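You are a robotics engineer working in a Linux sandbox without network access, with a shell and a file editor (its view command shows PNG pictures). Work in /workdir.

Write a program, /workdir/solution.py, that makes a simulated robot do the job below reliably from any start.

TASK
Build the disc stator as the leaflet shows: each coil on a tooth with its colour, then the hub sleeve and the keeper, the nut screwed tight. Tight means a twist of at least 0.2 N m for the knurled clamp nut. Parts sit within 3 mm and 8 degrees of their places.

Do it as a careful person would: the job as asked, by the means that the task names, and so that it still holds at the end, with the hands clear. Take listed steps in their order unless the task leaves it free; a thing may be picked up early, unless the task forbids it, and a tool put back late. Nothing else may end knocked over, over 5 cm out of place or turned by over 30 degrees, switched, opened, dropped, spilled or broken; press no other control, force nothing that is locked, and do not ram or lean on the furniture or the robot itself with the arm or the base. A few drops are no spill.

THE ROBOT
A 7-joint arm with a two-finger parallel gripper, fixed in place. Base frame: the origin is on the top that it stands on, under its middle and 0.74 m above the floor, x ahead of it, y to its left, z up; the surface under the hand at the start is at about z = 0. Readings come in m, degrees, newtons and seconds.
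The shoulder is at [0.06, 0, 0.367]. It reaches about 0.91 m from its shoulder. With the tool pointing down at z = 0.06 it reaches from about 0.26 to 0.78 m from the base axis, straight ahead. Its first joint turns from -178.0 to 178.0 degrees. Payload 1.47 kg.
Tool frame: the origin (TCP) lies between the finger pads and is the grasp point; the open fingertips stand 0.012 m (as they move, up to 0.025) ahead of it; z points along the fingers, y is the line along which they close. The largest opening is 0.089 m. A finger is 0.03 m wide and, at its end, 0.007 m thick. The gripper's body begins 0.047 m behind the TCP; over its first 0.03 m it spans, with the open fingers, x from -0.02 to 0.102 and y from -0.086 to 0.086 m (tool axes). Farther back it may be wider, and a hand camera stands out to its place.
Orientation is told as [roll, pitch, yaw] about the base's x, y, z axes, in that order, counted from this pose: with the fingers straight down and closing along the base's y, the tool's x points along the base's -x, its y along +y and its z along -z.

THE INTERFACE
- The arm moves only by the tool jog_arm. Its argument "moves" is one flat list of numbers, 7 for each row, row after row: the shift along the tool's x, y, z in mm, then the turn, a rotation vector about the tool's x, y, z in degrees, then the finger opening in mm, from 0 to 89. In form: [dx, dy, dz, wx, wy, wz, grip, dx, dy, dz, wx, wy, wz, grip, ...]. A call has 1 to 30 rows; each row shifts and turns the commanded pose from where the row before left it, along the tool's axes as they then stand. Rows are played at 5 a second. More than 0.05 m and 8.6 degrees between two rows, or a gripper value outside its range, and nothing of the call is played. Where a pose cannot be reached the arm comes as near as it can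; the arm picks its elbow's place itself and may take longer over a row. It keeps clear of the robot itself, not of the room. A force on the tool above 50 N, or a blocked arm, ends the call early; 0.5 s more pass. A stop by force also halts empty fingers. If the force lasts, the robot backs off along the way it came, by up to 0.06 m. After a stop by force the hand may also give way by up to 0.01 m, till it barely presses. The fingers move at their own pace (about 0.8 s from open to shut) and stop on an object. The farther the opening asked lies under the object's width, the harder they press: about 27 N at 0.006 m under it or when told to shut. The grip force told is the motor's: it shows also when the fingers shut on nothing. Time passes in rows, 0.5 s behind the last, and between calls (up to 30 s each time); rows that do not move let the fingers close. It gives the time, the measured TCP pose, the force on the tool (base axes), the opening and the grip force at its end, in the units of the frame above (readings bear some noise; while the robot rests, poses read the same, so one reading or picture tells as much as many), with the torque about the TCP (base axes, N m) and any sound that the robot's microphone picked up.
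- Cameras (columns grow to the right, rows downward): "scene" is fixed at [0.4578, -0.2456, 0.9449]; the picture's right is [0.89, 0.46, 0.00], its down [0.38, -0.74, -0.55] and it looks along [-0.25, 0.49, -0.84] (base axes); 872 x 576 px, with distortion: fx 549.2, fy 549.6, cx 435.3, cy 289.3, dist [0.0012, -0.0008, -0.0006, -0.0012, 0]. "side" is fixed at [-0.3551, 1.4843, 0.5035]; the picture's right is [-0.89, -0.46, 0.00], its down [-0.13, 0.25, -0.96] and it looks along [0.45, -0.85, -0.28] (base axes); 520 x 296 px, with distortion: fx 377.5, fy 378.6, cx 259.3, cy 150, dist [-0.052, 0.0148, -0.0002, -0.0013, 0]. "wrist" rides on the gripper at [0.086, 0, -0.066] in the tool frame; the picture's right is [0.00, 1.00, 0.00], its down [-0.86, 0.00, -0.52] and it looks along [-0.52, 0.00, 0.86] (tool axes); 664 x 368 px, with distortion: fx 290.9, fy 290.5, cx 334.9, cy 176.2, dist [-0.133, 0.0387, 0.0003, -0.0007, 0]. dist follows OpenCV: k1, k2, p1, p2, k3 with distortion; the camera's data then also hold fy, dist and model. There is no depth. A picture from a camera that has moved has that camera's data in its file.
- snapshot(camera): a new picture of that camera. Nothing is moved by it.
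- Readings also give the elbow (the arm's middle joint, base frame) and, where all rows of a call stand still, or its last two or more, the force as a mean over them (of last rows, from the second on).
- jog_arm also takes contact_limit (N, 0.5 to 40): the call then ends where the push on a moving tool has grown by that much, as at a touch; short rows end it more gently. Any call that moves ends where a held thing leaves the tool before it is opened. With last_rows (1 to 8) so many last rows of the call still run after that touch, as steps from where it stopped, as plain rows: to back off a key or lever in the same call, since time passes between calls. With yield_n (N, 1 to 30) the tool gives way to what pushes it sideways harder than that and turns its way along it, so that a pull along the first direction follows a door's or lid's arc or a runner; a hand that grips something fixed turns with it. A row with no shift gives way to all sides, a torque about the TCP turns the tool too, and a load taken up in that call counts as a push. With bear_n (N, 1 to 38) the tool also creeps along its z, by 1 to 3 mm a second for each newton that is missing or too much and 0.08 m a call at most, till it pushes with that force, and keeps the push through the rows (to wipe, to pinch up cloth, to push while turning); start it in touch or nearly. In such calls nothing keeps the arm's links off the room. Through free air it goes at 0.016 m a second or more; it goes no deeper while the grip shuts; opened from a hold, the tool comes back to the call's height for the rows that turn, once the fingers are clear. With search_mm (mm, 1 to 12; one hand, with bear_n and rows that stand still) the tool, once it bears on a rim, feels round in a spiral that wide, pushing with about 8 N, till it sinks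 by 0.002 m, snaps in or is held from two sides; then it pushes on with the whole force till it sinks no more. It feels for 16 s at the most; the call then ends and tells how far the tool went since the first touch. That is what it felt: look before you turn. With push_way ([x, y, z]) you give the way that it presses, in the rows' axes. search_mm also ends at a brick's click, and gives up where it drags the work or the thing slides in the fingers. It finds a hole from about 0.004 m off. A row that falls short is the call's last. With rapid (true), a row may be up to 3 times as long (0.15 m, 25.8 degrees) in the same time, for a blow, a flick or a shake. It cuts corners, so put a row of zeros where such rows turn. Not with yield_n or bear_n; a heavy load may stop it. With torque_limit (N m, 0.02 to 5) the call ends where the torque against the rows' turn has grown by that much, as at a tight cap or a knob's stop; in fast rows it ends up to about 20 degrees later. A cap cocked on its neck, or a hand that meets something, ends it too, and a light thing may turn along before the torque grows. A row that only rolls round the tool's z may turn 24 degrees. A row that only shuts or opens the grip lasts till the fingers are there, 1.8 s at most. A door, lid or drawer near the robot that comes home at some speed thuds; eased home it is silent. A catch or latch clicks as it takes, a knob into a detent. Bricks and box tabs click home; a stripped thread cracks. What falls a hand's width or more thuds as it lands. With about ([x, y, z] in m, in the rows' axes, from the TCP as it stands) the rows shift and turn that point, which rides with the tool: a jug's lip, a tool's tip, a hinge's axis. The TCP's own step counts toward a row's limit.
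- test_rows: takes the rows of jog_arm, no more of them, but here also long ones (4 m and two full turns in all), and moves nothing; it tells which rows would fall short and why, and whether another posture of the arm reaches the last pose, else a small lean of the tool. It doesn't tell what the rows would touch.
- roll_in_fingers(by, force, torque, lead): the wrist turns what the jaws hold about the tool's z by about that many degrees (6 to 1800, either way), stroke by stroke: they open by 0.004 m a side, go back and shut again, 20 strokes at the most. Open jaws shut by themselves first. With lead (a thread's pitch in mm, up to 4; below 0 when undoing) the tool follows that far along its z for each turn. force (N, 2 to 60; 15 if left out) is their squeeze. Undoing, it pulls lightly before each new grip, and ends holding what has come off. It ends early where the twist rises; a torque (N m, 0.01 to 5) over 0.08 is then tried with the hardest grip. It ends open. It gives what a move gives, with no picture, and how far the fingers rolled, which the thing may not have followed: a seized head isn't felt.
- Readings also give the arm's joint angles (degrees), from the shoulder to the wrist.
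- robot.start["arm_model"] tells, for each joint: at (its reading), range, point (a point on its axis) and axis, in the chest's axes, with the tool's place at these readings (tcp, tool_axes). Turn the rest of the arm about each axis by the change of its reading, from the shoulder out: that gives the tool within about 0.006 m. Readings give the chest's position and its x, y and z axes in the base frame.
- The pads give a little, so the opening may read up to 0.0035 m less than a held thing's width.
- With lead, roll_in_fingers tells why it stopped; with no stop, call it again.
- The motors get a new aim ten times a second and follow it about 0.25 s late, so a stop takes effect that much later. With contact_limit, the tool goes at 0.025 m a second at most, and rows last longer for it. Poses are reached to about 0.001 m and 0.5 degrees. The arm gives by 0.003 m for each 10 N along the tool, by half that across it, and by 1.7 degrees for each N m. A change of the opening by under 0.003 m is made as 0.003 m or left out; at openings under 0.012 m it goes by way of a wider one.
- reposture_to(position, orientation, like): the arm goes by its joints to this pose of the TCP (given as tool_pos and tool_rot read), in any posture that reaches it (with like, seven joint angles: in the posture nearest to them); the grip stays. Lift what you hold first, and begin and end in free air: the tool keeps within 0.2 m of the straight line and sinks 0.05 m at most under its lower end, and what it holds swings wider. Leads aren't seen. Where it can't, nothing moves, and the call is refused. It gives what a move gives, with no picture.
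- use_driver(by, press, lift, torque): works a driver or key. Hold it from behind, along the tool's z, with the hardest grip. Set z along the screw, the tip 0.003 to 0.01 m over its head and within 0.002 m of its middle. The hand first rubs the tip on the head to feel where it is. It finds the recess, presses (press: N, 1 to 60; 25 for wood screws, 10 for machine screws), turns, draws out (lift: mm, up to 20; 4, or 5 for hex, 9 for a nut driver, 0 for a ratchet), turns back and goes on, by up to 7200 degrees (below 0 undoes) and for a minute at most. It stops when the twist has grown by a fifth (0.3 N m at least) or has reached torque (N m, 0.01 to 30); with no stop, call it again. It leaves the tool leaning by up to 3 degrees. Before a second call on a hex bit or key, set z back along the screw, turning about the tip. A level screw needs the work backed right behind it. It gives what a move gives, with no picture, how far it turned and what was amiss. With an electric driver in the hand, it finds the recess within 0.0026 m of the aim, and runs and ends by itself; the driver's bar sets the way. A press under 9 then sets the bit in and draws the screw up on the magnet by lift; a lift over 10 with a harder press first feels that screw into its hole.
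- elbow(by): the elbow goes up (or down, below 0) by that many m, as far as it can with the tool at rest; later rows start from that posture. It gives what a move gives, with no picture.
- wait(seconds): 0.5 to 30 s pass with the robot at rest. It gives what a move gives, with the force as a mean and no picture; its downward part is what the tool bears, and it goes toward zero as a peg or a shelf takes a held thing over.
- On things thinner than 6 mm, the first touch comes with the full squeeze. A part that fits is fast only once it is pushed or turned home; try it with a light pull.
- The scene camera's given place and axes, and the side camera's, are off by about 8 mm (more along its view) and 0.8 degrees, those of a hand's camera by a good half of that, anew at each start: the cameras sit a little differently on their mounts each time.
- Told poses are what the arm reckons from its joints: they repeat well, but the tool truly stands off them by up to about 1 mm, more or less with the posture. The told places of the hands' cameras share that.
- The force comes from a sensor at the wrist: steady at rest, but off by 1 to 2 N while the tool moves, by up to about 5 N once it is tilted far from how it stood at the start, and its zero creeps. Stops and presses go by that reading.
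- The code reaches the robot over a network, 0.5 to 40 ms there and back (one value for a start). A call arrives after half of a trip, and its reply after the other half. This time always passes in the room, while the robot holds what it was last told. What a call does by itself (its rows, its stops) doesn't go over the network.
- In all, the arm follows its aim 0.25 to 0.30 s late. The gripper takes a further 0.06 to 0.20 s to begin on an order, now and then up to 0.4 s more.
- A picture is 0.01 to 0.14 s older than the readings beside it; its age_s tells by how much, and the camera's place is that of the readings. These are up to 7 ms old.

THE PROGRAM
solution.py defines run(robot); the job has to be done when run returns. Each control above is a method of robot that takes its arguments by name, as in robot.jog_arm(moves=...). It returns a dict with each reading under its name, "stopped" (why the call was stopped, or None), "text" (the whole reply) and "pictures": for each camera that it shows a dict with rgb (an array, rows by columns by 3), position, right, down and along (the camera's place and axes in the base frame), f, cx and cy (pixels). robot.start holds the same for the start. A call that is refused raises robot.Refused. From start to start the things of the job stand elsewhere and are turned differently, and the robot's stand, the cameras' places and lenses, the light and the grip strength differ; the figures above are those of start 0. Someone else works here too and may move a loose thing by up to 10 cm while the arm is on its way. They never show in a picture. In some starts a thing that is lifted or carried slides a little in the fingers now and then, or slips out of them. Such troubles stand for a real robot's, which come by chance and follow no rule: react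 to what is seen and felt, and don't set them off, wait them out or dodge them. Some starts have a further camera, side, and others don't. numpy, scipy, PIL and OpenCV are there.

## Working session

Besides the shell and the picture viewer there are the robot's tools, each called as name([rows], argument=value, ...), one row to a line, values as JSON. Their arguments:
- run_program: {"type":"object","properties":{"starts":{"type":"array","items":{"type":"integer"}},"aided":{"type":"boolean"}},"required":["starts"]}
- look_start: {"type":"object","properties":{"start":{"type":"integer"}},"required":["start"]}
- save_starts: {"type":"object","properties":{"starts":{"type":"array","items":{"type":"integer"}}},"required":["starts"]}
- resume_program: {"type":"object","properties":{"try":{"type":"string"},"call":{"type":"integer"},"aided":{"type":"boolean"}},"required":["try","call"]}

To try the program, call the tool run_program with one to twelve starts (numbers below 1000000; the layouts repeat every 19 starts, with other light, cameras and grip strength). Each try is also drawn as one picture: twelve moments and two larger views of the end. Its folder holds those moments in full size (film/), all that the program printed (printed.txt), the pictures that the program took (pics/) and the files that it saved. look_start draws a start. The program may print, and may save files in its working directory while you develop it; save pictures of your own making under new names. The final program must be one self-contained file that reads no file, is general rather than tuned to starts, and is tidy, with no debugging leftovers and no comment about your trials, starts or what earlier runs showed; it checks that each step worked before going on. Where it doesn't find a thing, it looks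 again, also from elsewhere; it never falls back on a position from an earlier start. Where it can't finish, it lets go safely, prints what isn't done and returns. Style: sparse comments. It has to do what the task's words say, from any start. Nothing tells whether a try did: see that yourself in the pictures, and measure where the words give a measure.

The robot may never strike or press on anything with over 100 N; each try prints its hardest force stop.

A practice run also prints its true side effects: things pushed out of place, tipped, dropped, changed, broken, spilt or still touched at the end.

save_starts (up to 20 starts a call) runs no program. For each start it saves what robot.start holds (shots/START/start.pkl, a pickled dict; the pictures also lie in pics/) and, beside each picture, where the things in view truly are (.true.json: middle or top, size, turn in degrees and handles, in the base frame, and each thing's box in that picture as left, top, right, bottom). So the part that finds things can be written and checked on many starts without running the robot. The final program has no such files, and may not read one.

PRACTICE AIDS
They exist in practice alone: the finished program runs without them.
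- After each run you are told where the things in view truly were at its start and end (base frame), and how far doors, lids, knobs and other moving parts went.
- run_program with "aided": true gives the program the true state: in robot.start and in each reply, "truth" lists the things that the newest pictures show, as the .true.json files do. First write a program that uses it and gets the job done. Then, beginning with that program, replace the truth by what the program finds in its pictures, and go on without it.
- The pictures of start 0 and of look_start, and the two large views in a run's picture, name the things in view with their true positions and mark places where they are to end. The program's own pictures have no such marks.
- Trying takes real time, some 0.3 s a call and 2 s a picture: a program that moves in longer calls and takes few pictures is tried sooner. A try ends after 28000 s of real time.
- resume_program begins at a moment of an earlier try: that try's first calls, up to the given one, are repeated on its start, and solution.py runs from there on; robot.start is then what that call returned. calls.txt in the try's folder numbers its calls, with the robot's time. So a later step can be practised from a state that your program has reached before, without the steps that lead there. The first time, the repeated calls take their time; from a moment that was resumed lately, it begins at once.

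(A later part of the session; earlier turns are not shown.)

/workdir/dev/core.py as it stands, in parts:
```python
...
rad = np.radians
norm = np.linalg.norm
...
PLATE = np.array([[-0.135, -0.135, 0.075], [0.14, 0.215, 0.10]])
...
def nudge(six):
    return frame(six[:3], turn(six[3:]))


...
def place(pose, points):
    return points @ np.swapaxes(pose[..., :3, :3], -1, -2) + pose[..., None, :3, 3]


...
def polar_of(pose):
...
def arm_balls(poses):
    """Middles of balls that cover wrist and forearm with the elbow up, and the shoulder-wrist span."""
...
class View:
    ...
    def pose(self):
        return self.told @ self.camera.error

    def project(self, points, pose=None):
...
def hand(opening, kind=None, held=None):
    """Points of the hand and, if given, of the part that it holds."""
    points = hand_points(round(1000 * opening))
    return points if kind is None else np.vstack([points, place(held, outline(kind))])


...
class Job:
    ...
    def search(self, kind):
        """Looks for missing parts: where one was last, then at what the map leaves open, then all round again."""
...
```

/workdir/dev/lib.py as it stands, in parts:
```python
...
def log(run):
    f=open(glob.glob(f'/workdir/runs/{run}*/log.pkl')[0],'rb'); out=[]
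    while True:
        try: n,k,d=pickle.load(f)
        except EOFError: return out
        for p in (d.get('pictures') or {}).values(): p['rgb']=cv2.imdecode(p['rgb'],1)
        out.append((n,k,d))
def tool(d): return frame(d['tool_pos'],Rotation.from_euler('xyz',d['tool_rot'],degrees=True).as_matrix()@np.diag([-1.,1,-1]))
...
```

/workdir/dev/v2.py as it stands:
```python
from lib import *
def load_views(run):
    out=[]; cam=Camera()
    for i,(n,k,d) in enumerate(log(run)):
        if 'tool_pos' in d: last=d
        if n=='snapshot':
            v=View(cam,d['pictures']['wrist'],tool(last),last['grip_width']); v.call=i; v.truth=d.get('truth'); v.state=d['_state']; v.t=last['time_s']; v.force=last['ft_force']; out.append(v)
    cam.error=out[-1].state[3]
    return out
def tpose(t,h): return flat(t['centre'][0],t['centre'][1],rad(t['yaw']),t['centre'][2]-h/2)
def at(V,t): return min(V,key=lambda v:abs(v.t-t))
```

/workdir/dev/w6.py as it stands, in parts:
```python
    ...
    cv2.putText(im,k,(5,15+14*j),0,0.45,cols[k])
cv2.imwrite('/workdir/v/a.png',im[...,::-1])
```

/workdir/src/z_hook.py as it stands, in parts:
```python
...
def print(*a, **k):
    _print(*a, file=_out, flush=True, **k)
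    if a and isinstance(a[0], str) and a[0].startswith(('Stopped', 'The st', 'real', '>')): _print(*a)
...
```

run_program(starts=[128,146,137,120,121,122], aided=true)

```text
start 128: the program ran to its end; ended at 331 s after 306 calls; force stops 0; side effects: none; picture: runs/022_start128/film.png
truly, at the start (base frame, m): toothed stator disc middle [0.447, -0.26, 0.029], turned 163.0 degrees; red coil middle [0.242, -0.281, 0.01], turned -166.0 degrees; yellow coil middle [0.6, -0.145, 0.01], turned -151.0 degrees; blue coil middle [0.484, -0.104, 0.01], turned 4.0 degrees; red coil middle [0.632, -0.336, 0.01], turned 68.0 degrees; yellow coil middle [0.178, -0.174, 0.01], turned -48.0 degrees; blue coil middle [0.704, -0.23, 0.01], turned -8.0 degrees; red coil middle [0.214, -0.037, 0.01], turned 123.0 degrees; yellow coil middle [0.162, 0.071, 0.01], turned 32.0 degrees; blue coil middle [0.685, -0.015, 0.01], turned 47.0 degrees; hub sleeve middle [0.85, -0.107, 0.01], turned -168.0 degrees; coil keeper middle [0.036, -0.183, 0.009], turned -134.0 degrees; knurled clamp nut middle [0.794, -0.228, 0.008], turned -169.0 degrees
truly, at the end (base frame, m): toothed stator disc middle [0.445, -0.26, 0.029], turned 163.0 degrees; red coil middle [0.388, -0.274, 0.022], turned -167.0 degrees; yellow coil middle [0.409, -0.308, 0.022], turned -127.0 degrees; blue coil middle [0.484, -0.104, 0.01], turned 4.0 degrees; red coil middle [0.463, -0.204, 0.022], turned 73.0 degrees; yellow coil middle [0.503, -0.267, 0.022], turned -7.0 degrees; blue coil middle [0.704, -0.23, 0.01], turned -8.0 degrees; red coil middle [0.485, -0.303, 0.022], turned -47.0 degrees; yellow coil middle [0.162, 0.071, 0.01], turned 32.0 degrees; blue coil middle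 [0.685, -0.015, 0.01], turned 47.0 degrees; hub sleeve middle [0.85, -0.107, 0.01], turned -168.0 degrees; coil keeper middle [0.036, -0.183, 0.009], turned -134.0 degrees; knurled clamp nut middle [0.794, -0.228, 0.008], turned -169.0 degrees
Stopped: there is no room to take the yellow part. Not done: 1 x yellow, 3 x blue, 1 x sleeve, 1 x keeper, 1 x nut, tightening the nut.
real 253 s, cpu 37 s

start 146: the program ran to its end; ended at 136 s after 104 calls; force stops 0; side effects: none; picture: runs/022_start146/film.png
truly, at the start (base frame, m): toothed stator disc middle [0.231, 0.184, 0.029], turned 179.0 degrees; yellow coil middle [0.466, 0.413, 0.01], turned 76.0 degrees; blue coil middle [0.092, 0.263, 0.01], turned 68.0 degrees; red coil middle [0.485, 0.082, 0.01], turned 117.0 degrees; yellow coil middle [0.223, 0.37, 0.01], turned -19.0 degrees; blue coil middle [0.377, 0.091, 0.01], turned 176.0 degrees; red coil middle [-0.002, 0.319, 0.01], turned -111.0 degrees; yellow coil middle [0.127, 0.407, 0.01], turned -91.0 degrees; blue coil middle [0.386, 0.251, 0.01], turned -104.0 degrees; hub sleeve middle [0.535, 0.485, 0.01], turned 17.0 degrees; coil keeper middle [0.02, 0.417, 0.009], turned 175.0 degrees; knurled clamp nut middle [0.373, 0.39, 0.008], turned 155.0 degrees; leaflet middle [0.239, 0.6, 0.133], turned 5.0 degrees
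truly, at the end (base frame, m): toothed stator disc middle [0.231, 0.184, 0.029], turned 179.0 degrees; yellow coil middle [0.466, 0.413, 0.01], turned 76.0 degrees; blue coil middle [0.092, 0.263, 0.01], turned 68.0 degrees; red coil middle [0.282, 0.154, 0.022], turned -31.0 degrees; yellow coil middle [0.223, 0.37, 0.01], turned -19.0 degrees; blue coil middle [0.377, 0.091, 0.01], turned 176.0 degrees; red coil middle [0.232, 0.243, 0.022], turned 89.0 degrees; yellow coil middle [0.127, 0.407, 0.01], turned -91.0 degrees; blue coil middle [0.386, 0.251, 0.01], turned -104.0 degrees; hub sleeve middle [0.535, 0.485, 0.01], turned 17.0 degrees; coil keeper middle [0.02, 0.417, 0.009], turned 175.0 degrees; knurled clamp nut middle [0.373, 0.39, 0.008], turned 155.0 degrees
> fallen red -0.79 [ 0.918 -0.151  0.107] 86 73.1
> fallen red 0.66 [0.992 0.186 0.028] 64 73.1
> fallen red 0.22 [1.001 0.178 0.041] 65 73.1
Stopped: there is no room to take the red part. Not done: 1 x red, 3 x yellow, 3 x blue, 1 x sleeve, 1 x keeper, 1 x nut, tightening the nut.
real 110 s, cpu 22 s

start 137: the program ran to its end; ended at 535 s after 411 calls; force stops 0; side effects: none; picture: runs/022_start137/film.png
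truly, at the start (base frame, m): toothed stator disc middle [0.283, -0.075, 0.029], turned 42.0 degrees; red coil middle [0.191, 0.124, 0.01], turned 23.0 degrees; yellow coil middle [0.634, -0.215, 0.01], turned -68.0 degrees; blue coil middle [0.234, 0.178, 0.01], turned 46.0 degrees; red coil middle [0.515, -0.114, 0.01], turned -107.0 degrees; yellow coil middle [0.444, 0.167, 0.01], turned -175.0 degrees; blue coil middle [0.688, -0.084, 0.01], turned 42.0 degrees; red coil middle [0.234, 0.375, 0.01], turned -170.0 degrees; yellow coil middle [0.168, 0.225, 0.01], turned 24.0 degrees; blue coil middle [0.354, 0.074, 0.01], turned -61.0 degrees; hub sleeve middle [0.599, 0.013, 0.01], turned 38.0 degrees; coil keeper middle [0.055, 0.267, 0.009], turned -72.0 degrees; knurled clamp nut middle [0.453, -0.014, 0.008], turned -134.0 degrees; leaflet middle [0.582, 0.271, 0.133], turned -41.0 degrees
truly, at the end (base frame, m): toothed stator disc middle [0.284, -0.069, 0.029], turned 43.0 degrees; red coil middle [0.227, -0.083, 0.022], turned -167.0 degrees; yellow coil middle [0.248, -0.116, 0.022], turned -127.0 degrees; blue coil middle [0.232, -0.042, 0.022], turned 153.0 degrees; red coil middle [0.324, -0.112, 0.022], turned -47.0 degrees; yellow coil middle [0.343, -0.077, 0.022], turned -7.0 degrees; blue coil middle [0.334, -0.038, 0.022], turned 32.0 degrees; red coil middle [0.302, -0.014, 0.022], turned 73.0 degrees; yellow coil middle [0.261, -0.015, 0.022], turned 114.0 degrees; blue coil middle [0.287, -0.128, 0.022], turned -87.0 degrees; hub sleeve middle [0.284, -0.069, 0.022], turned 160.0 degrees; coil keeper middle [0.294, -0.014, 0.045], turned -176.0 degrees; knurled clamp nut middle [0.453, -0.014, 0.008], turned -134.0 degrees; leaflet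 middle [0.582, 0.271, 0.133], turned -41.0 degrees
> fallen red 0.93 [ 0.293 -0.013  0.036] 35 153.4
> DROP yellow r 0.080 [] 319.3
> DROP blue r 0.060 [] 388.4
> DROP sleeve r 0.038 [([0.384, -0.054, 0.01], 180)] 446.1
> DROP keeper r 0.001 [([0.294, -0.014, 0.045], 0)] 489.9
> fallen keeper 0.97 [ 0.291 -0.013  0.02 ] 6 514.2
Stopped: there is no room to take the keeper part. Not done: 1 x keeper, 1 x nut, tightening the nut.
real 405 s, cpu 48 s

start 120: the program ran to its end; ended at 484 s after 411 calls; force stops 0; side effects: none; picture: runs/022_start120/film.png
truly, at the start (base frame, m): toothed stator disc middle [0.242, -0.377, 0.029], turned -95.0 degrees; red coil middle [0.353, 0.099, 0.01], turned 102.0 degrees; yellow coil middle [0.459, -0.598, 0.01], turned 17.0 degrees; blue coil middle [0.434, -0.048, 0.01], turned -2.0 degrees; red coil middle [0.18, -0.535, 0.01], turned 33.0 degrees; yellow coil middle [0.387, -0.231, 0.01], turned -170.0 degrees; blue coil middle [0.275, -0.612, 0.01], turned -151.0 degrees; red coil middle [0.359, -0.099, 0.01], turned -62.0 degrees; yellow coil middle [0.388, -0.415, 0.01], turned -141.0 degrees; blue coil middle [0.119, -0.673, 0.01], turned -14.0 degrees; hub sleeve middle [0.34, -0.572, 0.01], turned -55.0 degrees; coil keeper middle [0.187, -0.155, 0.009], turned -116.0 degrees; knurled clamp nut middle [0.451, -0.491, 0.008], turned 5.0 degrees
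truly, at the end (base frame, m): toothed stator disc middle [0.238, -0.373, 0.029], turned -95.0 degrees; red coil middle [0.263, -0.426, 0.022], turned -65.0 degrees; yellow coil middle [0.232, -0.314, 0.022], turned 96.0 degrees; blue coil middle [0.196, -0.331, 0.022], turned 136.0 degrees; red coil middle [0.272, -0.325, 0.022], turned 55.0 degrees; yellow coil middle [0.19, -0.407, 0.022], turned -145.0 degrees; blue coil middle [0.223, -0.43, 0.022], turned -104.0 degrees; red coil middle [0.179, -0.368, 0.022], turned 175.0 degrees; yellow coil middle [0.291, -0.398, 0.022], turned -23.0 degrees; blue coil middle [0.295, -0.358, 0.022], turned 15.0 degrees; hub sleeve middle [0.238, -0.373, 0.022], turned -44.0 degrees; coil keeper middle [0.239, -0.341, 0.058], turned -130.0 degrees; knurled clamp nut middle [0.451, -0.491, 0.008], turned 5.0 degrees; leaflet middle [0.603, -0.292, 0.133], turned -84.0 degrees
> DROP red r 0.060 [([0.273, -0.316, 0.038], 38)] 84.8
> fallen red 0.94 [ 0.273 -0.315  0.038] 38 103.5
> DROP yellow r 0.060 [([0.114, -0.477, 0.01], 180)] 219.5
> DROP yellow r 0.059 [([0.264, -0.22, 0.01], 180), ([0.293, -0.397, 0.022], 180)] 301.3
> DROP keeper r 0.000 [([0.239, -0.341, 0.058], 19)] 461.6
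> fallen keeper 1.00 [ 0.237 -0.347  0.03 ] 12 481.6
Stopped: there is no room to fit a keeper part. Not done: 1 x keeper, 1 x nut, tightening the nut.
real 362 s, cpu 29 s

start 121: the program ran to its end; ended at 691 s after 525 calls; force stops 0; side effects: none; picture: runs/022_start121/film.png
truly, at the start (base frame, m): toothed stator disc middle [0.234, 0.413, 0.029], turned -112.0 degrees; red coil middle [0.241, 0.614, 0.01], turned -2.0 degrees; yellow coil middle [0.262, 0.11, 0.01], turned 30.0 degrees; blue coil middle [0.17, 0.634, 0.01], turned -2.0 degrees; red coil middle [0.064, 0.266, 0.01], turned 87.0 degrees; yellow coil middle [0.416, 0.518, 0.01], turned -51.0 degrees; blue coil middle [0.283, 0.011, 0.01], turned 101.0 degrees; red coil middle [0.4, 0.74, 0.01], turned 154.0 degrees; yellow coil middle [0.343, 0.606, 0.01], turned -33.0 degrees; blue coil middle [0.434, 0.312, 0.01], turned -148.0 degrees; hub sleeve middle [0.359, 0.2, 0.01], turned -160.0 degrees; coil keeper middle [0.275, 0.756, 0.009], turned -62.0 degrees; knurled clamp nut middle [0.351, 0.143, 0.008], turned 122.0 degrees; leaflet middle [0.586, 0.48, 0.133], turned -90.0 degrees
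truly, at the end (base frame, m): toothed stator disc middle [0.234, 0.411, 0.029], turned -111.0 degrees; red coil middle [0.345, 0.502, 0.021], turned -5.0 degrees; yellow coil middle [0.262, 0.11, 0.01], turned 30.0 degrees; blue coil middle [0.17, 0.634, 0.01], turned -2.0 degrees; red coil middle [0.28, 0.448, 0.022], turned 39.0 degrees; yellow coil middle [0.416, 0.518, 0.01], turned -51.0 degrees; blue coil middle [0.283, 0.011, 0.01], turned 101.0 degrees; red coil middle [0.18, 0.432, 0.022], turned 160.0 degrees; yellow coil middle [0.343, 0.606, 0.01], turned -33.0 degrees; blue coil middle [0.434, 0.312, 0.01], turned -148.0 degrees; hub sleeve middle [0.359, 0.2, 0.01], turned -160.0 degrees; coil keeper middle [0.275, 0.756, 0.009], turned -62.0 degrees; knurled clamp nut middle [0.351, 0.143, 0.008], turned 122.0 degrees; leaflet middle [0.586, 0.48, 0.133], turned -90.0 degrees
[0.336 0.515 0.067] [ 0.021 -0.077  0.   ] [  2.  12. -22.] -2.6 0.00034867622989272207 [-0.3, 0.0, 0.7]
> fallen red 0.82 [0.333 0.503 0.022] 90 218.5
> drag [0.34  0.51  0.065] [-0.057  0.057  0.   ] [ 1. 13. 21.] -2.5 0.0027667772017943154 [0.8, 0.1, 1.2]
> fallen red 0.81 [0.332 0.506 0.022] 88 249.3
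> drag [0.335 0.516 0.066] [ 0.021 -0.077  0.   ] [  2.  12. -22.] -2.6 0.0018923593817081336 [-0.2, 0.4, 0.7]
> fallen red 0.82 [0.332 0.506 0.023] 89 285.4
> drag [0.335 0.515 0.067] [ 0.04  -0.069  0.   ] [  2.  12. -22.] -2.6 0.0012464111359493796 [-0.3, 0.3, 0.6]
> fallen red 0.83 [0.333 0.505 0.023] 89 316.7
> drag [0.34  0.512 0.067] [0.057 0.057 0.   ] [ 1. 13. 21.] -2.4 0.0016068100399827256 [0.4, 0.3, 1.0]
> fallen red 0.79 [0.336 0.508 0.023] 89 348.1
> drag [0.338 0.517 0.067] [ 0.04  -0.069  0.   ] [  2.  12. -22.] -2.7 0.0011706981042950565 [-0.1, 0.3, 0.6]
> fallen red 0.81 [0.336 0.508 0.023] 89 379.4
> drag [0.339 0.517 0.067] [ 0.021 -0.077  0.   ] [  2.  12. -22.] -2.6 0.0010969735310612377 [-0.5, 0.2, 0.9]
> fallen red 0.81 [0.336 0.508 0.023] 88 411.4
> drag [0.339 0.517 0.066] [ 0.04  -0.069  0.   ] [  2.  12. -22.] -2.7 0.0019246164675999072 [-0.4, 0.6, 0.9]
> fallen red 0.80 [0.34  0.503 0.023] 90 442.9
> drag [0.343 0.512 0.066] [ 0.021 -0.077  0.   ] [  1.  12. -22.] -2.6 0.0021283436425261065 [-0.3, 0.9, 0.6]
> fallen red 0.82 [0.341 0.502 0.023] 89 474.8
> drag [0.344 0.511 0.066] [ 0.057 -0.057  0.   ] [  1.  12. -22.] -2.4 0.001957536599235074 [-0.7, 0.9, 1.1]
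> fallen red 0.81 [0.342 0.502 0.023] 90 506.6
> drag [0.348 0.509 0.066] [-0.057  0.057  0.   ] [ 0. 13. 22.] -2.5 0.0017581591767624194 [-0.3, 0.6, 1.2]
> fallen red 0.81 [0.342 0.503 0.022] 90 537.8
> drag [0.349 0.51  0.065] [-0.069  0.04   0.   ] [ 0. 13. 22.] -2.5 0.0028172575588713694 [0.3, 0.3, 1.4]
> fallen red 0.80 [0.341 0.504 0.023] 90 569.4
> drag [0.344 0.513 0.066] [-0.   -0.08  0.  ] [  1.  12. -22.] -2.4 0.002112530186971856 [-0.5, 0.6, 0.8]
> fallen red 0.80 [0.341 0.504 0.021] 88 606.8
> drag [0.344 0.513 0.065] [ 0.04  -0.069  0.   ] [  1.  12. -22.] -2.7 0.0030541190764269144 [-0.5, 0.8, 1.0]
> fallen red 0.82 [0.343 0.501 0.023] 90 638.0
> drag [0.346 0.51  0.067] [ 0.021 -0.077  0.   ] [  1.  12. -22.] -2.6 0.001506449621881345 [-0.3, 0.7, 1.3]
> fallen red 0.82 [0.344 0.501 0.024] 90 669.6
Stopped: there is no free spot on the table. Not done: 1 x red, 3 x yellow, 3 x blue, 1 x sleeve, 1 x keeper, 1 x nut, tightening the nut.
real 444 s, cpu 68 s

start 122: the program ran to its end; ended at 379 s after 363 calls; force stops 0; side effects: none; picture: runs/022_start122/film.png
truly, at the start (base frame, m): toothed stator disc middle [0.272, -0.298, 0.029], turned -168.0 degrees; red coil middle [0.201, -0.153, 0.01], turned 5.0 degrees; yellow coil middle [0.161, -0.635, 0.01], turned 144.0 degrees; blue coil middle [0.405, 0.149, 0.01], turned 176.0 degrees; red coil middle [0.271, -0.465, 0.01], turned -39.0 degrees; yellow coil middle [0.279, -0.07, 0.01], turned -5.0 degrees; blue coil middle [0.321, -0.541, 0.01], turned -8.0 degrees; red coil middle [0.356, -0.022, 0.01], turned -131.0 degrees; yellow coil middle [0.445, -0.303, 0.01], turned -110.0 degrees; blue coil middle [0.421, -0.553, 0.01], turned 7.0 degrees; hub sleeve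 middle [0.162, -0.54, 0.01], turned 180.0 degrees; coil keeper middle [0.178, -0.005, 0.009], turned -124.0 degrees; knurled clamp nut middle [0.382, -0.49, 0.008], turned -164.0 degrees; leaflet middle [0.604, -0.303, 0.133], turned -93.0 degrees
truly, at the end (base frame, m): toothed stator disc middle [0.272, -0.298, 0.029], turned -168.0 degrees; red coil middle [0.26, -0.24, 0.022], turned 102.0 degrees; yellow coil middle [0.225, -0.261, 0.022], turned 142.0 degrees; blue coil middle [0.213, -0.3, 0.022], turned -178.0 degrees; red coil middle [0.328, -0.315, 0.022], turned -18.0 degrees; yellow coil middle [0.326, -0.275, 0.022], turned 22.0 degrees; blue coil middle [0.299, -0.245, 0.022], turned 63.0 degrees; red coil middle [0.229, -0.337, 0.022], turned -138.0 degrees; yellow coil middle [0.264, -0.356, 0.022], turned -98.0 degrees; blue coil middle [0.304, -0.348, 0.022], turned -58.0 degrees; hub sleeve middle [0.272, -0.297, 0.022], turned 136.0 degrees; coil keeper middle [0.364, -0.213, 0.015], turned -180.0 degrees; knurled clamp nut middle [0.382, -0.49, 0.008], turned -164.0 degrees
> DROP blue r 0.082 [([0.302, -0.436, 0.01], 180)] 220.6
> DROP blue r 0.059 [([0.119, -0.277, 0.01], 180), ([0.304, -0.348, 0.022], 180)] 265.5
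> DROP sleeve r 0.035 [([0.292, -0.414, 0.01], 180)] 301.9
> DROP keeper r 0.001 [([0.364, -0.213, 0.015], 8)] 345.0
> fallen keeper 0.98 [ 0.097 -0.09   0.084] 17 364.8
Stopped: there is no room to take the keeper part. Not done: 1 x keeper, 1 x nut, tightening the nut.
real 294 s, cpu 35 s
```

```bash
cd /workdir/runs; f(){ cut -c1-${3:-170} $1/dev.txt | grep -v "held q\|seated\| in h\|straighten" | uniq -c | sed -n "$2" | cut -c6-; echo; }; f 022_start128 '8,22p' 230; f 022_start146 '1,22p'; f 022_start121 '3,22p'
```

```text
 1  pick yellow [ 0.177 -0.173] 0/0.7 w 0.0464 J7 -79.3 t 129.6
 1   felt h 15.1 [2.0, 1.4, 5.3]  156.3
 1   short row 6, 7 (row 6: the arm would meet the robot's body; short by 0.08 m and 21.0 degrees; another posture of the
 1   short row 4, 5 (row 4: the arm would meet the robot's body; short by 0.053 m and 20.0 degrees; another posture of th
 2   short row 3, 4 (row 3: the arm would meet the robot's body; short by 0.015 m and 2.0 degrees; another posture of the
 1   short row 4, 5, 6 (row 4: the arm would meet the robot's body; short by 0.048 m and 18.0 degrees; another posture of
 1   short row 3, 4 (row 3: the arm would meet the robot's body; short by 0.015 m and 2.0 degrees; another posture of the
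 1   TROUBLE there is no room to take the yellow part 181.2
 1   short row 4, 5 (row 4: the arm would meet the robot's body; short by 0.088 m and 23.0 degrees; another posture of th
 1   short row 4, 5, 6 (row 4: the arm would meet the robot's body; short by 0.055 m and 21.0 degrees; another posture of
 2   short row 3, 4 (row 3: the arm would meet the robot's body; short by 0.015 m and 2.0 degrees; another posture of the
 1   short row 4, 5, 6 (row 4: the arm would meet the robot's body; short by 0.055 m and 21.0 degrees; no clear posture r
 1   TROUBLE there is no room to take the yellow part 198.4
 1   short row 4, 5 (row 4: the arm would meet the robot's body; short by 0.082 m and 22.0 degrees; another posture of th
 1   short row 4, 5, 6 (row 4: the arm would meet the robot's body; short by 0.055 m and 21.0 degrees; another posture of

 1 cal 8 [ 1.3 -0.3 -6.   4.1 -3.6  3.7] 0.18 [0.2314 0.1838 0.1581] ybrybrybr
 1 [('kee', 0.96), ('blu', 0.89), ('blu', 0.87), ('red', 0.84), ('yel', 0.84), ('yel', 0.84), ('yel', 0.81), ('sle', 0.8), ('blu', 0.8), ('nut', 0.74)] True
 1   search red [0.46 0.53] 2
 1   search red [0.84 0.04] 2
 1   rough 0.67 [ 0.905 -0.156  0.065] 76
 1 > fallen red -0.79 [ 0.918 -0.151  0.107] 86 73.1
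 1   rough 0.66 [0.998 0.179 0.021] 63
 1 > fallen red 0.66 [0.992 0.186 0.028] 64 73.1
 1   rough 0.66 [0.997 0.179 0.022] 64
 1 > fallen red 0.22 [1.001 0.178 0.041] 65 73.1
 1   search red [-0.08  0.37] 0
 1  pick red [-0.    0.32] 0/0.0 w 0.0422 J7 -33.8 t 97.5
 1  pick red [0.486 0.081] 0/0.7 w 0.0462 J7 -91.1 t 117.8
10   TROUBLE there is no room to take the red part 128.7
 1 Stopped: there is no room to take the red part. Not done: 1 x red, 3 x yellow, 3 x blue, 1 x sleeve, 1 x keeper, 1 x nut, tightening the nut.
 1 real 110 s, cpu 22 s

 1 cal 11 [ 4.   0.5  6.5  4.6 -4.1  4.7] 0.22 [ 0.2331  0.4118 -0.0274] brybrybry
 1 [('kee', 0.94), ('sle', 0.89), ('nut', 0.88), ('blu', 0.85), ('blu', 0.84), ('red', 0.84), ('blu', 0.83), ('yel', 0.83), ('yel', 0.82), ('red', 0.82), ('yel', 0.82), ('re
 1  pick red [0.241 0.612] 0/0.0 w 0.0421 J7 -18.9 t 60.9
 1   TROUBLE the red part slipped out of the fingers 63.6
 1   search red [0.36 0.49] 0
 1  pick red [0.298 0.551] 0/0.7 w 0.0464 J7 23.0 t 70.7
 1 > DROP red r 0.066 [([0.334, 0.508, 0.021], 90)] 75.8
 1   TROUBLE the red part slipped out of the fingers 75.8
 3   search red [0.29 0.45] 1
 1   rough 0.70 [0.343 0.505 0.022] 90
 1 > fallen red 0.81 [0.332 0.505 0.023] 89 93.9
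 1  pick red [0.064 0.264] 0/0.7 w 0.0464 J7 -14.9 t 106.7
 1  pick red [0.399 0.738] 32/1.1 w 0.0421 J7 -1.6 t 123.8
 1   felt h 0.6 [-2.7, 2.1, 4.5]  149.3
 1   pressed -0.4 True
 1 > drag [0.335 0.514 0.066] [ 0.04  -0.069  0.   ] [  2.  12. -22.] -2.7 0.0017791691486034739 [-0.3, -0.1, 1.0]
 3   search red [0.36 0.44] 1
 1   rough 0.77 [0.343 0.508 0.021] 85
 1 > fallen red 0.83 [0.333 0.506 0.024] 90 186.9
 1 > drag [0.336 0.515 0.067] [ 0.021 -0.077  0.   ] [  2.  12. -22.] -2.6 0.00034867622989272207 [-0.3, 0.0, 0.7]
```

```bash
cd /workdir/dev; cat > w11.py <<'E'
from v2 import *
ims=[]
def crop(v,c,r=0.04):
    u=v.project(np.array([c]))[0]; s=r*v.focal[0]/norm(v.pose[:3,3]-c); z=130/s
    M=np.array([[z,0,160-u[0]*z],[0,z,120-u[1]*z]]); return np.clip(cv2.warpAffine(v.rgb*1.5,M,(320,240),flags=cv2.INTER_CUBIC),0,255).astype(np.uint8)
for run,name in (('022_start120','yellow coil'),('022_start122','blue coil'),('022_start122','hub sleeve'),('022_start137','hub sleeve')):
    V=load_views(run); row=[]
    for flip in (0,180):
        c=[(norm(v.pose[:3,3]-t['centre']),i,t['centre']) for i,v in enumerate(V) if not v.state[0] for t in v.truth or [] if t['name']==name and abs(t['tilt']-flip)<3 and t['centre'][2]<0.012 and (v.project(np.array([t['centre']]))[0]>(150,60)).all() and (v.project(np.array([t['centre']]))[0]<(520,300)).all()]
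        c.sort(); 
        for d,i,p in (c[0],c[min(1,len(c)-1)]):
            im=crop(V[i],np.array(p),0.03 if 'coil' in name else 0.02); cv2.putText(im,str(flip),(5,20),0,0.6,(255,255,255),2); row.append(im)
    ims.append(np.hstack(row))
cv2.imwrite('/workdir/v/a.png',np.vstack(ims)[...,::-1])
E
python3 w11.py
```

```text
Traceback (most recent call last):
  File "/workdir/dev/w11.py", line 7, in <module>
    V=load_views(run); row=[]
  File "/workdir/dev/v2.py", line 7, in load_views
    v=View(cam,d['pictures']['wrist'],tool(last),last['grip_width']); v.call=i; v.truth=d.get('truth'); v.state=d['_state']; v.t=last['time_s']; v.force=last['ft_force']; out.append(v)
               ~~~~~~~~~~~~~^^^^^^^^^
KeyError: 'wrist'
```

View /workdir/v/a.png

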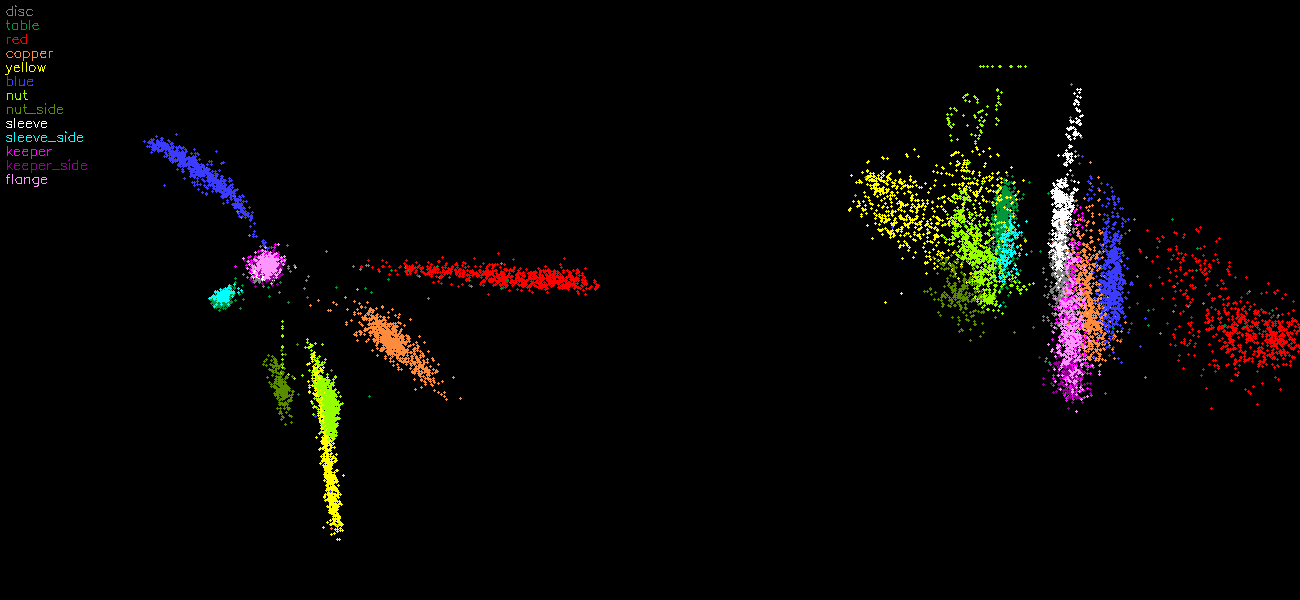

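```bash
cd /workdir/dev; sed -i "s/        if n=='snapshot':/        if n=='snapshot' and 'wrist' in d['pictures']:/" v2.py; python3 w11.py
```

```text
(no output)
```

View /workdir/v/a.png

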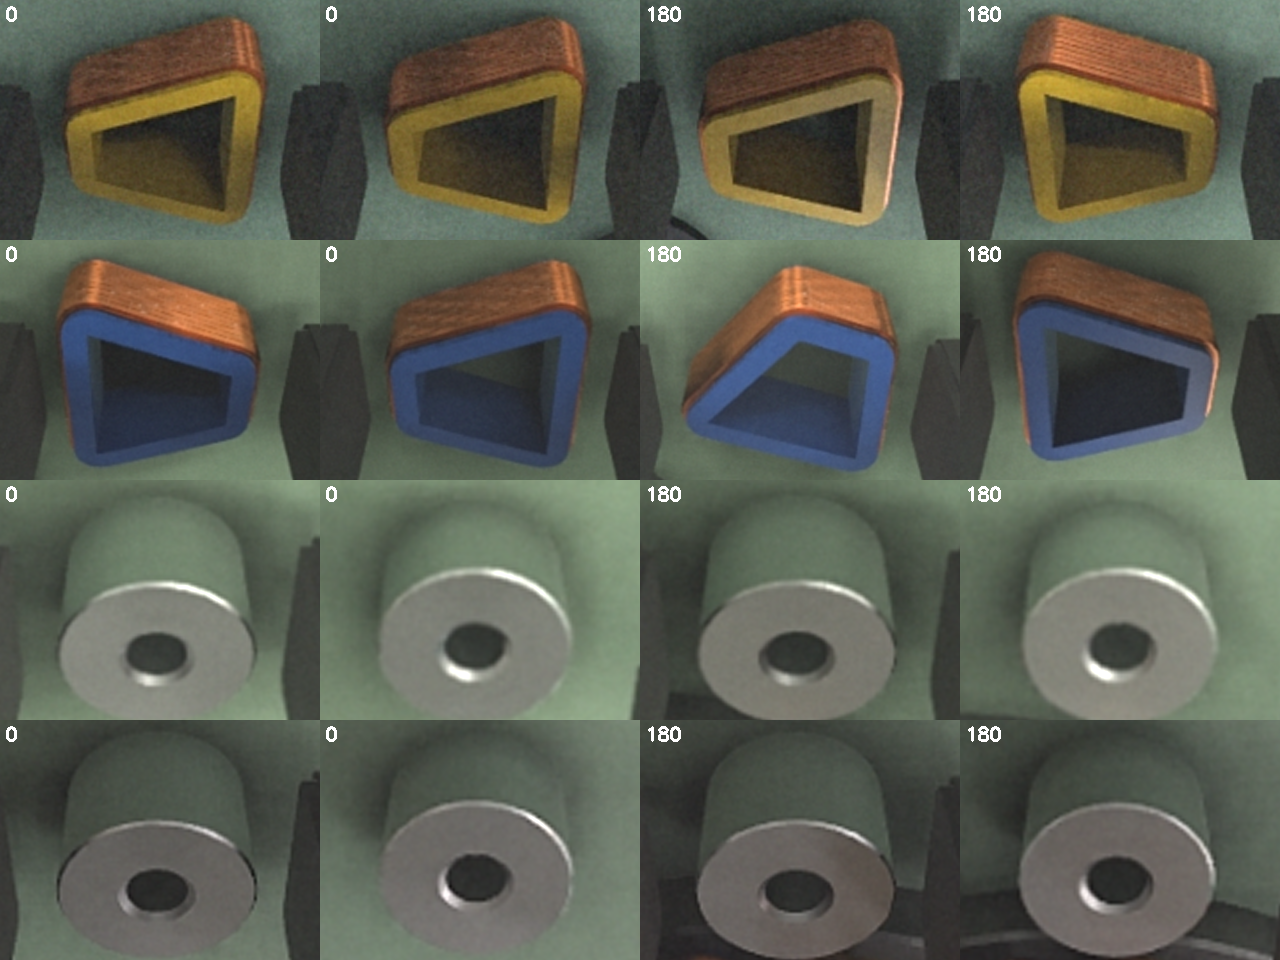

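```bash
cd /workdir/dev; cat > w12.py <<'E'
from v2 import *
rows=[]
for run,t in (('022_start137',514.2),('022_start120',481.6),('022_start122',355)):
    V=[v for v in load_views(run) if v.t<=t+0.01][-3:]
    rows.append(np.hstack([cv2.resize(np.clip(v.rgb[:330,110:550]*1.6,0,255).astype(np.uint8),None,fx=1,fy=1) for v in V]))
cv2.imwrite('/workdir/v/a.png',np.vstack(rows)[...,::-1])
E
python3 w12.py; cat > w13.py <<'E'
from v2 import *
import os,re
ok=[];bad=[]
def feat(p):
    b,s=arm_balls(p[None]); n=b[0,0]; return [np.hypot(n[0]-0.06,n[1]),n[2],s[0],np.degrees(polar_of(p)[0]),np.hypot(b[0,2,0]-0.06,b[0,2,1])]
for r in sorted(glob.glob('/workdir/runs/02[12]*')):
    for n,k,d in log(os.path.basename(r)):
        if 'tool_pos' in d: last=d; ok.append(feat(tool(d)))
        elif n=='test_rows' and 'body' in (d.get('would fall short') or ''):
            j=int(re.search(r'\(row (\d+)',d['would fall short']).group(1)); p=tool(last)
            for row in np.reshape(k['moves'],(-1,7))[:j]: p=p@nudge(np.r_[row[:3]/1000,rad(row[3:6])])
            bad.append(feat(p)+[float(re.search(r'by ([\d.]+) m',d['would fall short']).group(1))])
ok=np.array(ok); bad=np.unique(np.round(bad,3),axis=0); np.set_printoptions(suppress=True)
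ok=np.unique(np.round(ok,2),axis=0); print('neck r, z, span, bearing, wrist r'); print(ok[np.argsort(ok[:,0])[:8]]); print(bad[bad[:,3]<100][:18])
E
python3 w13.py
```

```text
neck r, z, span, bearing, wrist r
[[  0.14   0.63   0.25 -48.39   0.07]
 [  0.14   0.63   0.25 -35.33   0.07]
 [  0.14   0.64   0.25 -40.26   0.07]
 [  0.14   0.64   0.26 -58.17   0.07]
 [  0.14   0.64   0.26  31.68   0.07]
 [  0.16   0.5    0.15  28.41   0.08]
 [  0.16   0.5    0.15  28.55   0.08]
 [  0.16   0.5    0.15  28.83   0.08]]
[[ 0.219  0.229  0.19  30.709  0.164  0.015]
 [ 0.219  0.229  0.19  30.709  0.164  0.057]
 [ 0.219  0.229  0.19  30.709  0.164  0.088]
 [ 0.219  0.229  0.19  30.741  0.164  0.013]
 [ 0.219  0.229  0.19  30.741  0.164  0.053]
 [ 0.219  0.229  0.19  30.741  0.164  0.056]
 [ 0.219  0.229  0.19  30.741  0.164  0.093]
 [ 0.219  0.229  0.19  30.762  0.164  0.013]
 [ 0.219  0.229  0.19  30.762  0.164  0.048]
 [ 0.219  0.229  0.19  30.762  0.164  0.056]
 [ 0.219  0.229  0.19  30.762  0.164  0.088]
 [ 0.219  0.229  0.19  30.878  0.164  0.016]
 [ 0.219  0.229  0.19  30.878  0.164  0.051]
 [ 0.219  0.229  0.19  30.878  0.164  0.089]
 [ 0.22   0.229  0.19  30.283  0.165  0.015]
 [ 0.22   0.229  0.19  30.283  0.165  0.048]
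 [ 0.22   0.229  0.19  30.283  0.165  0.053]
 [ 0.22   0.229  0.19  30.283  0.165  0.08 ]]
```

View /workdir/v/a.png

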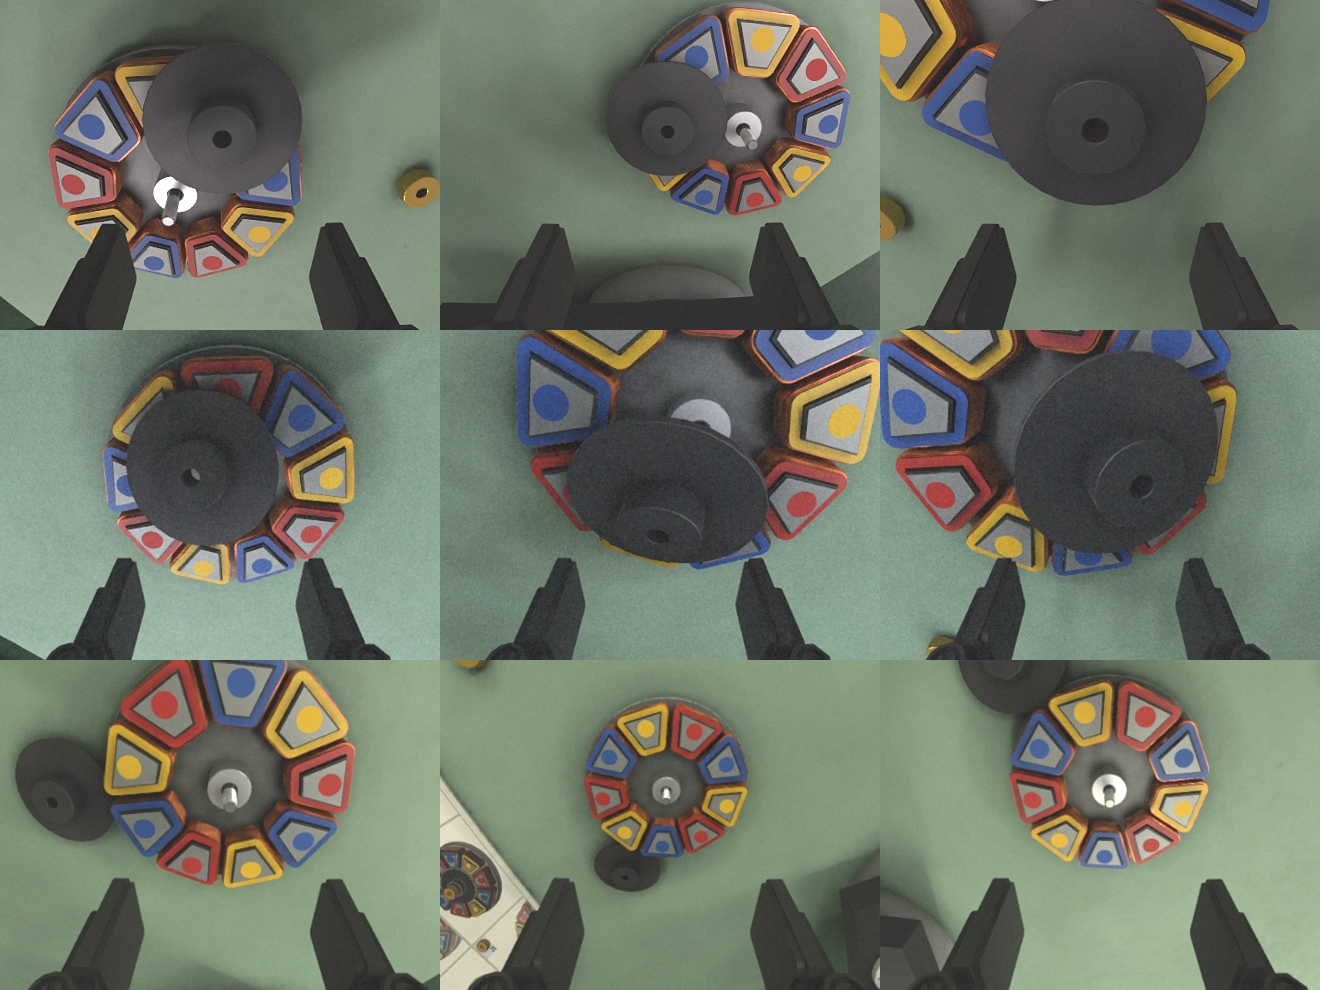

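```bash
cd /workdir/dev; cat > w14.py <<'E'
from v2 import *
import os,re
ok=[];bad=[]
def feat(p,w):
    H=hand(w); P=place(p,H); o=np.maximum(PLATE[0]-P,P-PLATE[1]); d=norm(np.maximum(o,0),axis=1)+np.minimum(o.max(1),0)
    cam=H[:,0]>0.05; fing=(H[:,2]>-0.046)&~cam; body=~cam&~fing
    return [d[fing].min(),d[body].min(),d[cam].min(),*p[:3,3],*np.degrees(polar_of(p)[3:])]
for r in sorted(glob.glob('/workdir/runs/019*')+glob.glob('/workdir/runs/02[12]*')):
    for n,k,d in log(os.path.basename(r)):
        if 'tool_pos' in d:
            last=d
            if d['tool_pos'][2]<0.2 and norm(d['tool_pos'][:2])<0.4: ok.append(feat(tool(d),d['grip_width']))
        elif n=='test_rows' and 'body' in (d.get('would fall short') or ''):
            j=int(re.search(r'\(row (\d+)',d['would fall short']).group(1)); p=tool(last)
            for row in np.reshape(k['moves'],(-1,7))[:j]: p=p@nudge(np.r_[row[:3]/1000,rad(row[3:6])])
            bad.append(feat(p,row[6]/1000)+[float(re.search(r'by ([\d.]+) m',d['would fall short']).group(1))])
np.set_printoptions(suppress=True,linewidth=150); ok=np.array(ok); bad=np.array(bad)
for j in range(3):
    o=ok[np.argsort(ok[:,j])]; keep=[]
    for x in o:
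        if all(norm(x[3:5]-y[3:5])>0.02 for y in keep): keep.append(x)
        if len(keep)==3: break
    print(np.round(keep,3))
keep=[]
for x in bad[np.argsort(bad[:,-1])]:
    if all(norm(x[3:6]-y[3:6])>0.01 or norm(x[6:9]-y[6:9])>10 for y in keep): keep.append(x)
print(np.round(keep[:12],3))
E
python3 w14.py
```

```text
[[   0.004    0.066    0.126    0.128   -0.158    0.111   16.192  -23.153    6.331]
 [   0.007    0.06     0.088    0.166    0.197    0.11  -128.595   -4.617    6.422]
 [   0.008    0.033    0.125    0.167    0.071    0.062   44.38   -28.504   27.777]]
[[ 0.016  0.005  0.098  0.056  0.248  0.031  7.132 -0.087  0.112]
 [ 0.032  0.01   0.106  0.098  0.267  0.032 -6.358  8.039  0.996]
 [ 0.022  0.01   0.1    0.172  0.231  0.031 59.853  0.014 -0.223]]
[[   0.009    0.014    0.039    0.166    0.198    0.061 -128.577   -4.756    6.44 ]
 [   0.093    0.087    0.043    0.272    0.205    0.043 -107.689   -0.087    0.602]
 [   0.068    0.062    0.05     0.261    0.129    0.062  -95.756    0.309   -0.069]]
[[  0.001   0.053   0.078   0.167   0.196   0.103 -92.507  -3.078   4.282   0.001]
 [  0.002   0.009   0.111   0.158   0.058   0.071  30.499   0.436  49.998   0.012]
 [  0.019   0.003   0.094  -0.133   0.223   0.033   5.201 -15.934   1.45    0.017]
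 [  0.319   0.308   0.421  -0.248   0.394   0.36   -0.     42.      0.      0.022]
 [  0.319   0.308   0.421  -0.261   0.383   0.36    0.     42.     -0.      0.025]
 [  0.275   0.292   0.394  -0.154   0.361   0.36   -0.184  41.799   0.297   0.026]
 [  0.32    0.308   0.421  -0.273   0.373   0.36   -0.     42.      0.      0.034]
 [  0.32    0.308   0.421  -0.286   0.361   0.36   -0.     42.      0.      0.048]
 [  0.045   0.106   0.14   -0.135   0.226   0.16    5.401 -23.893   2.259   0.055]
 [  0.047   0.11    0.151  -0.142   0.236   0.16   -4.276 -19.944  -1.491   0.057]
 [  0.011   0.061   0.117  -0.134   0.229   0.11   10.378 -19.673   3.603   0.086]
 [  0.037   0.036   0.141  -0.121   0.285   0.061  49.367   0.      0.      0.092]]
```

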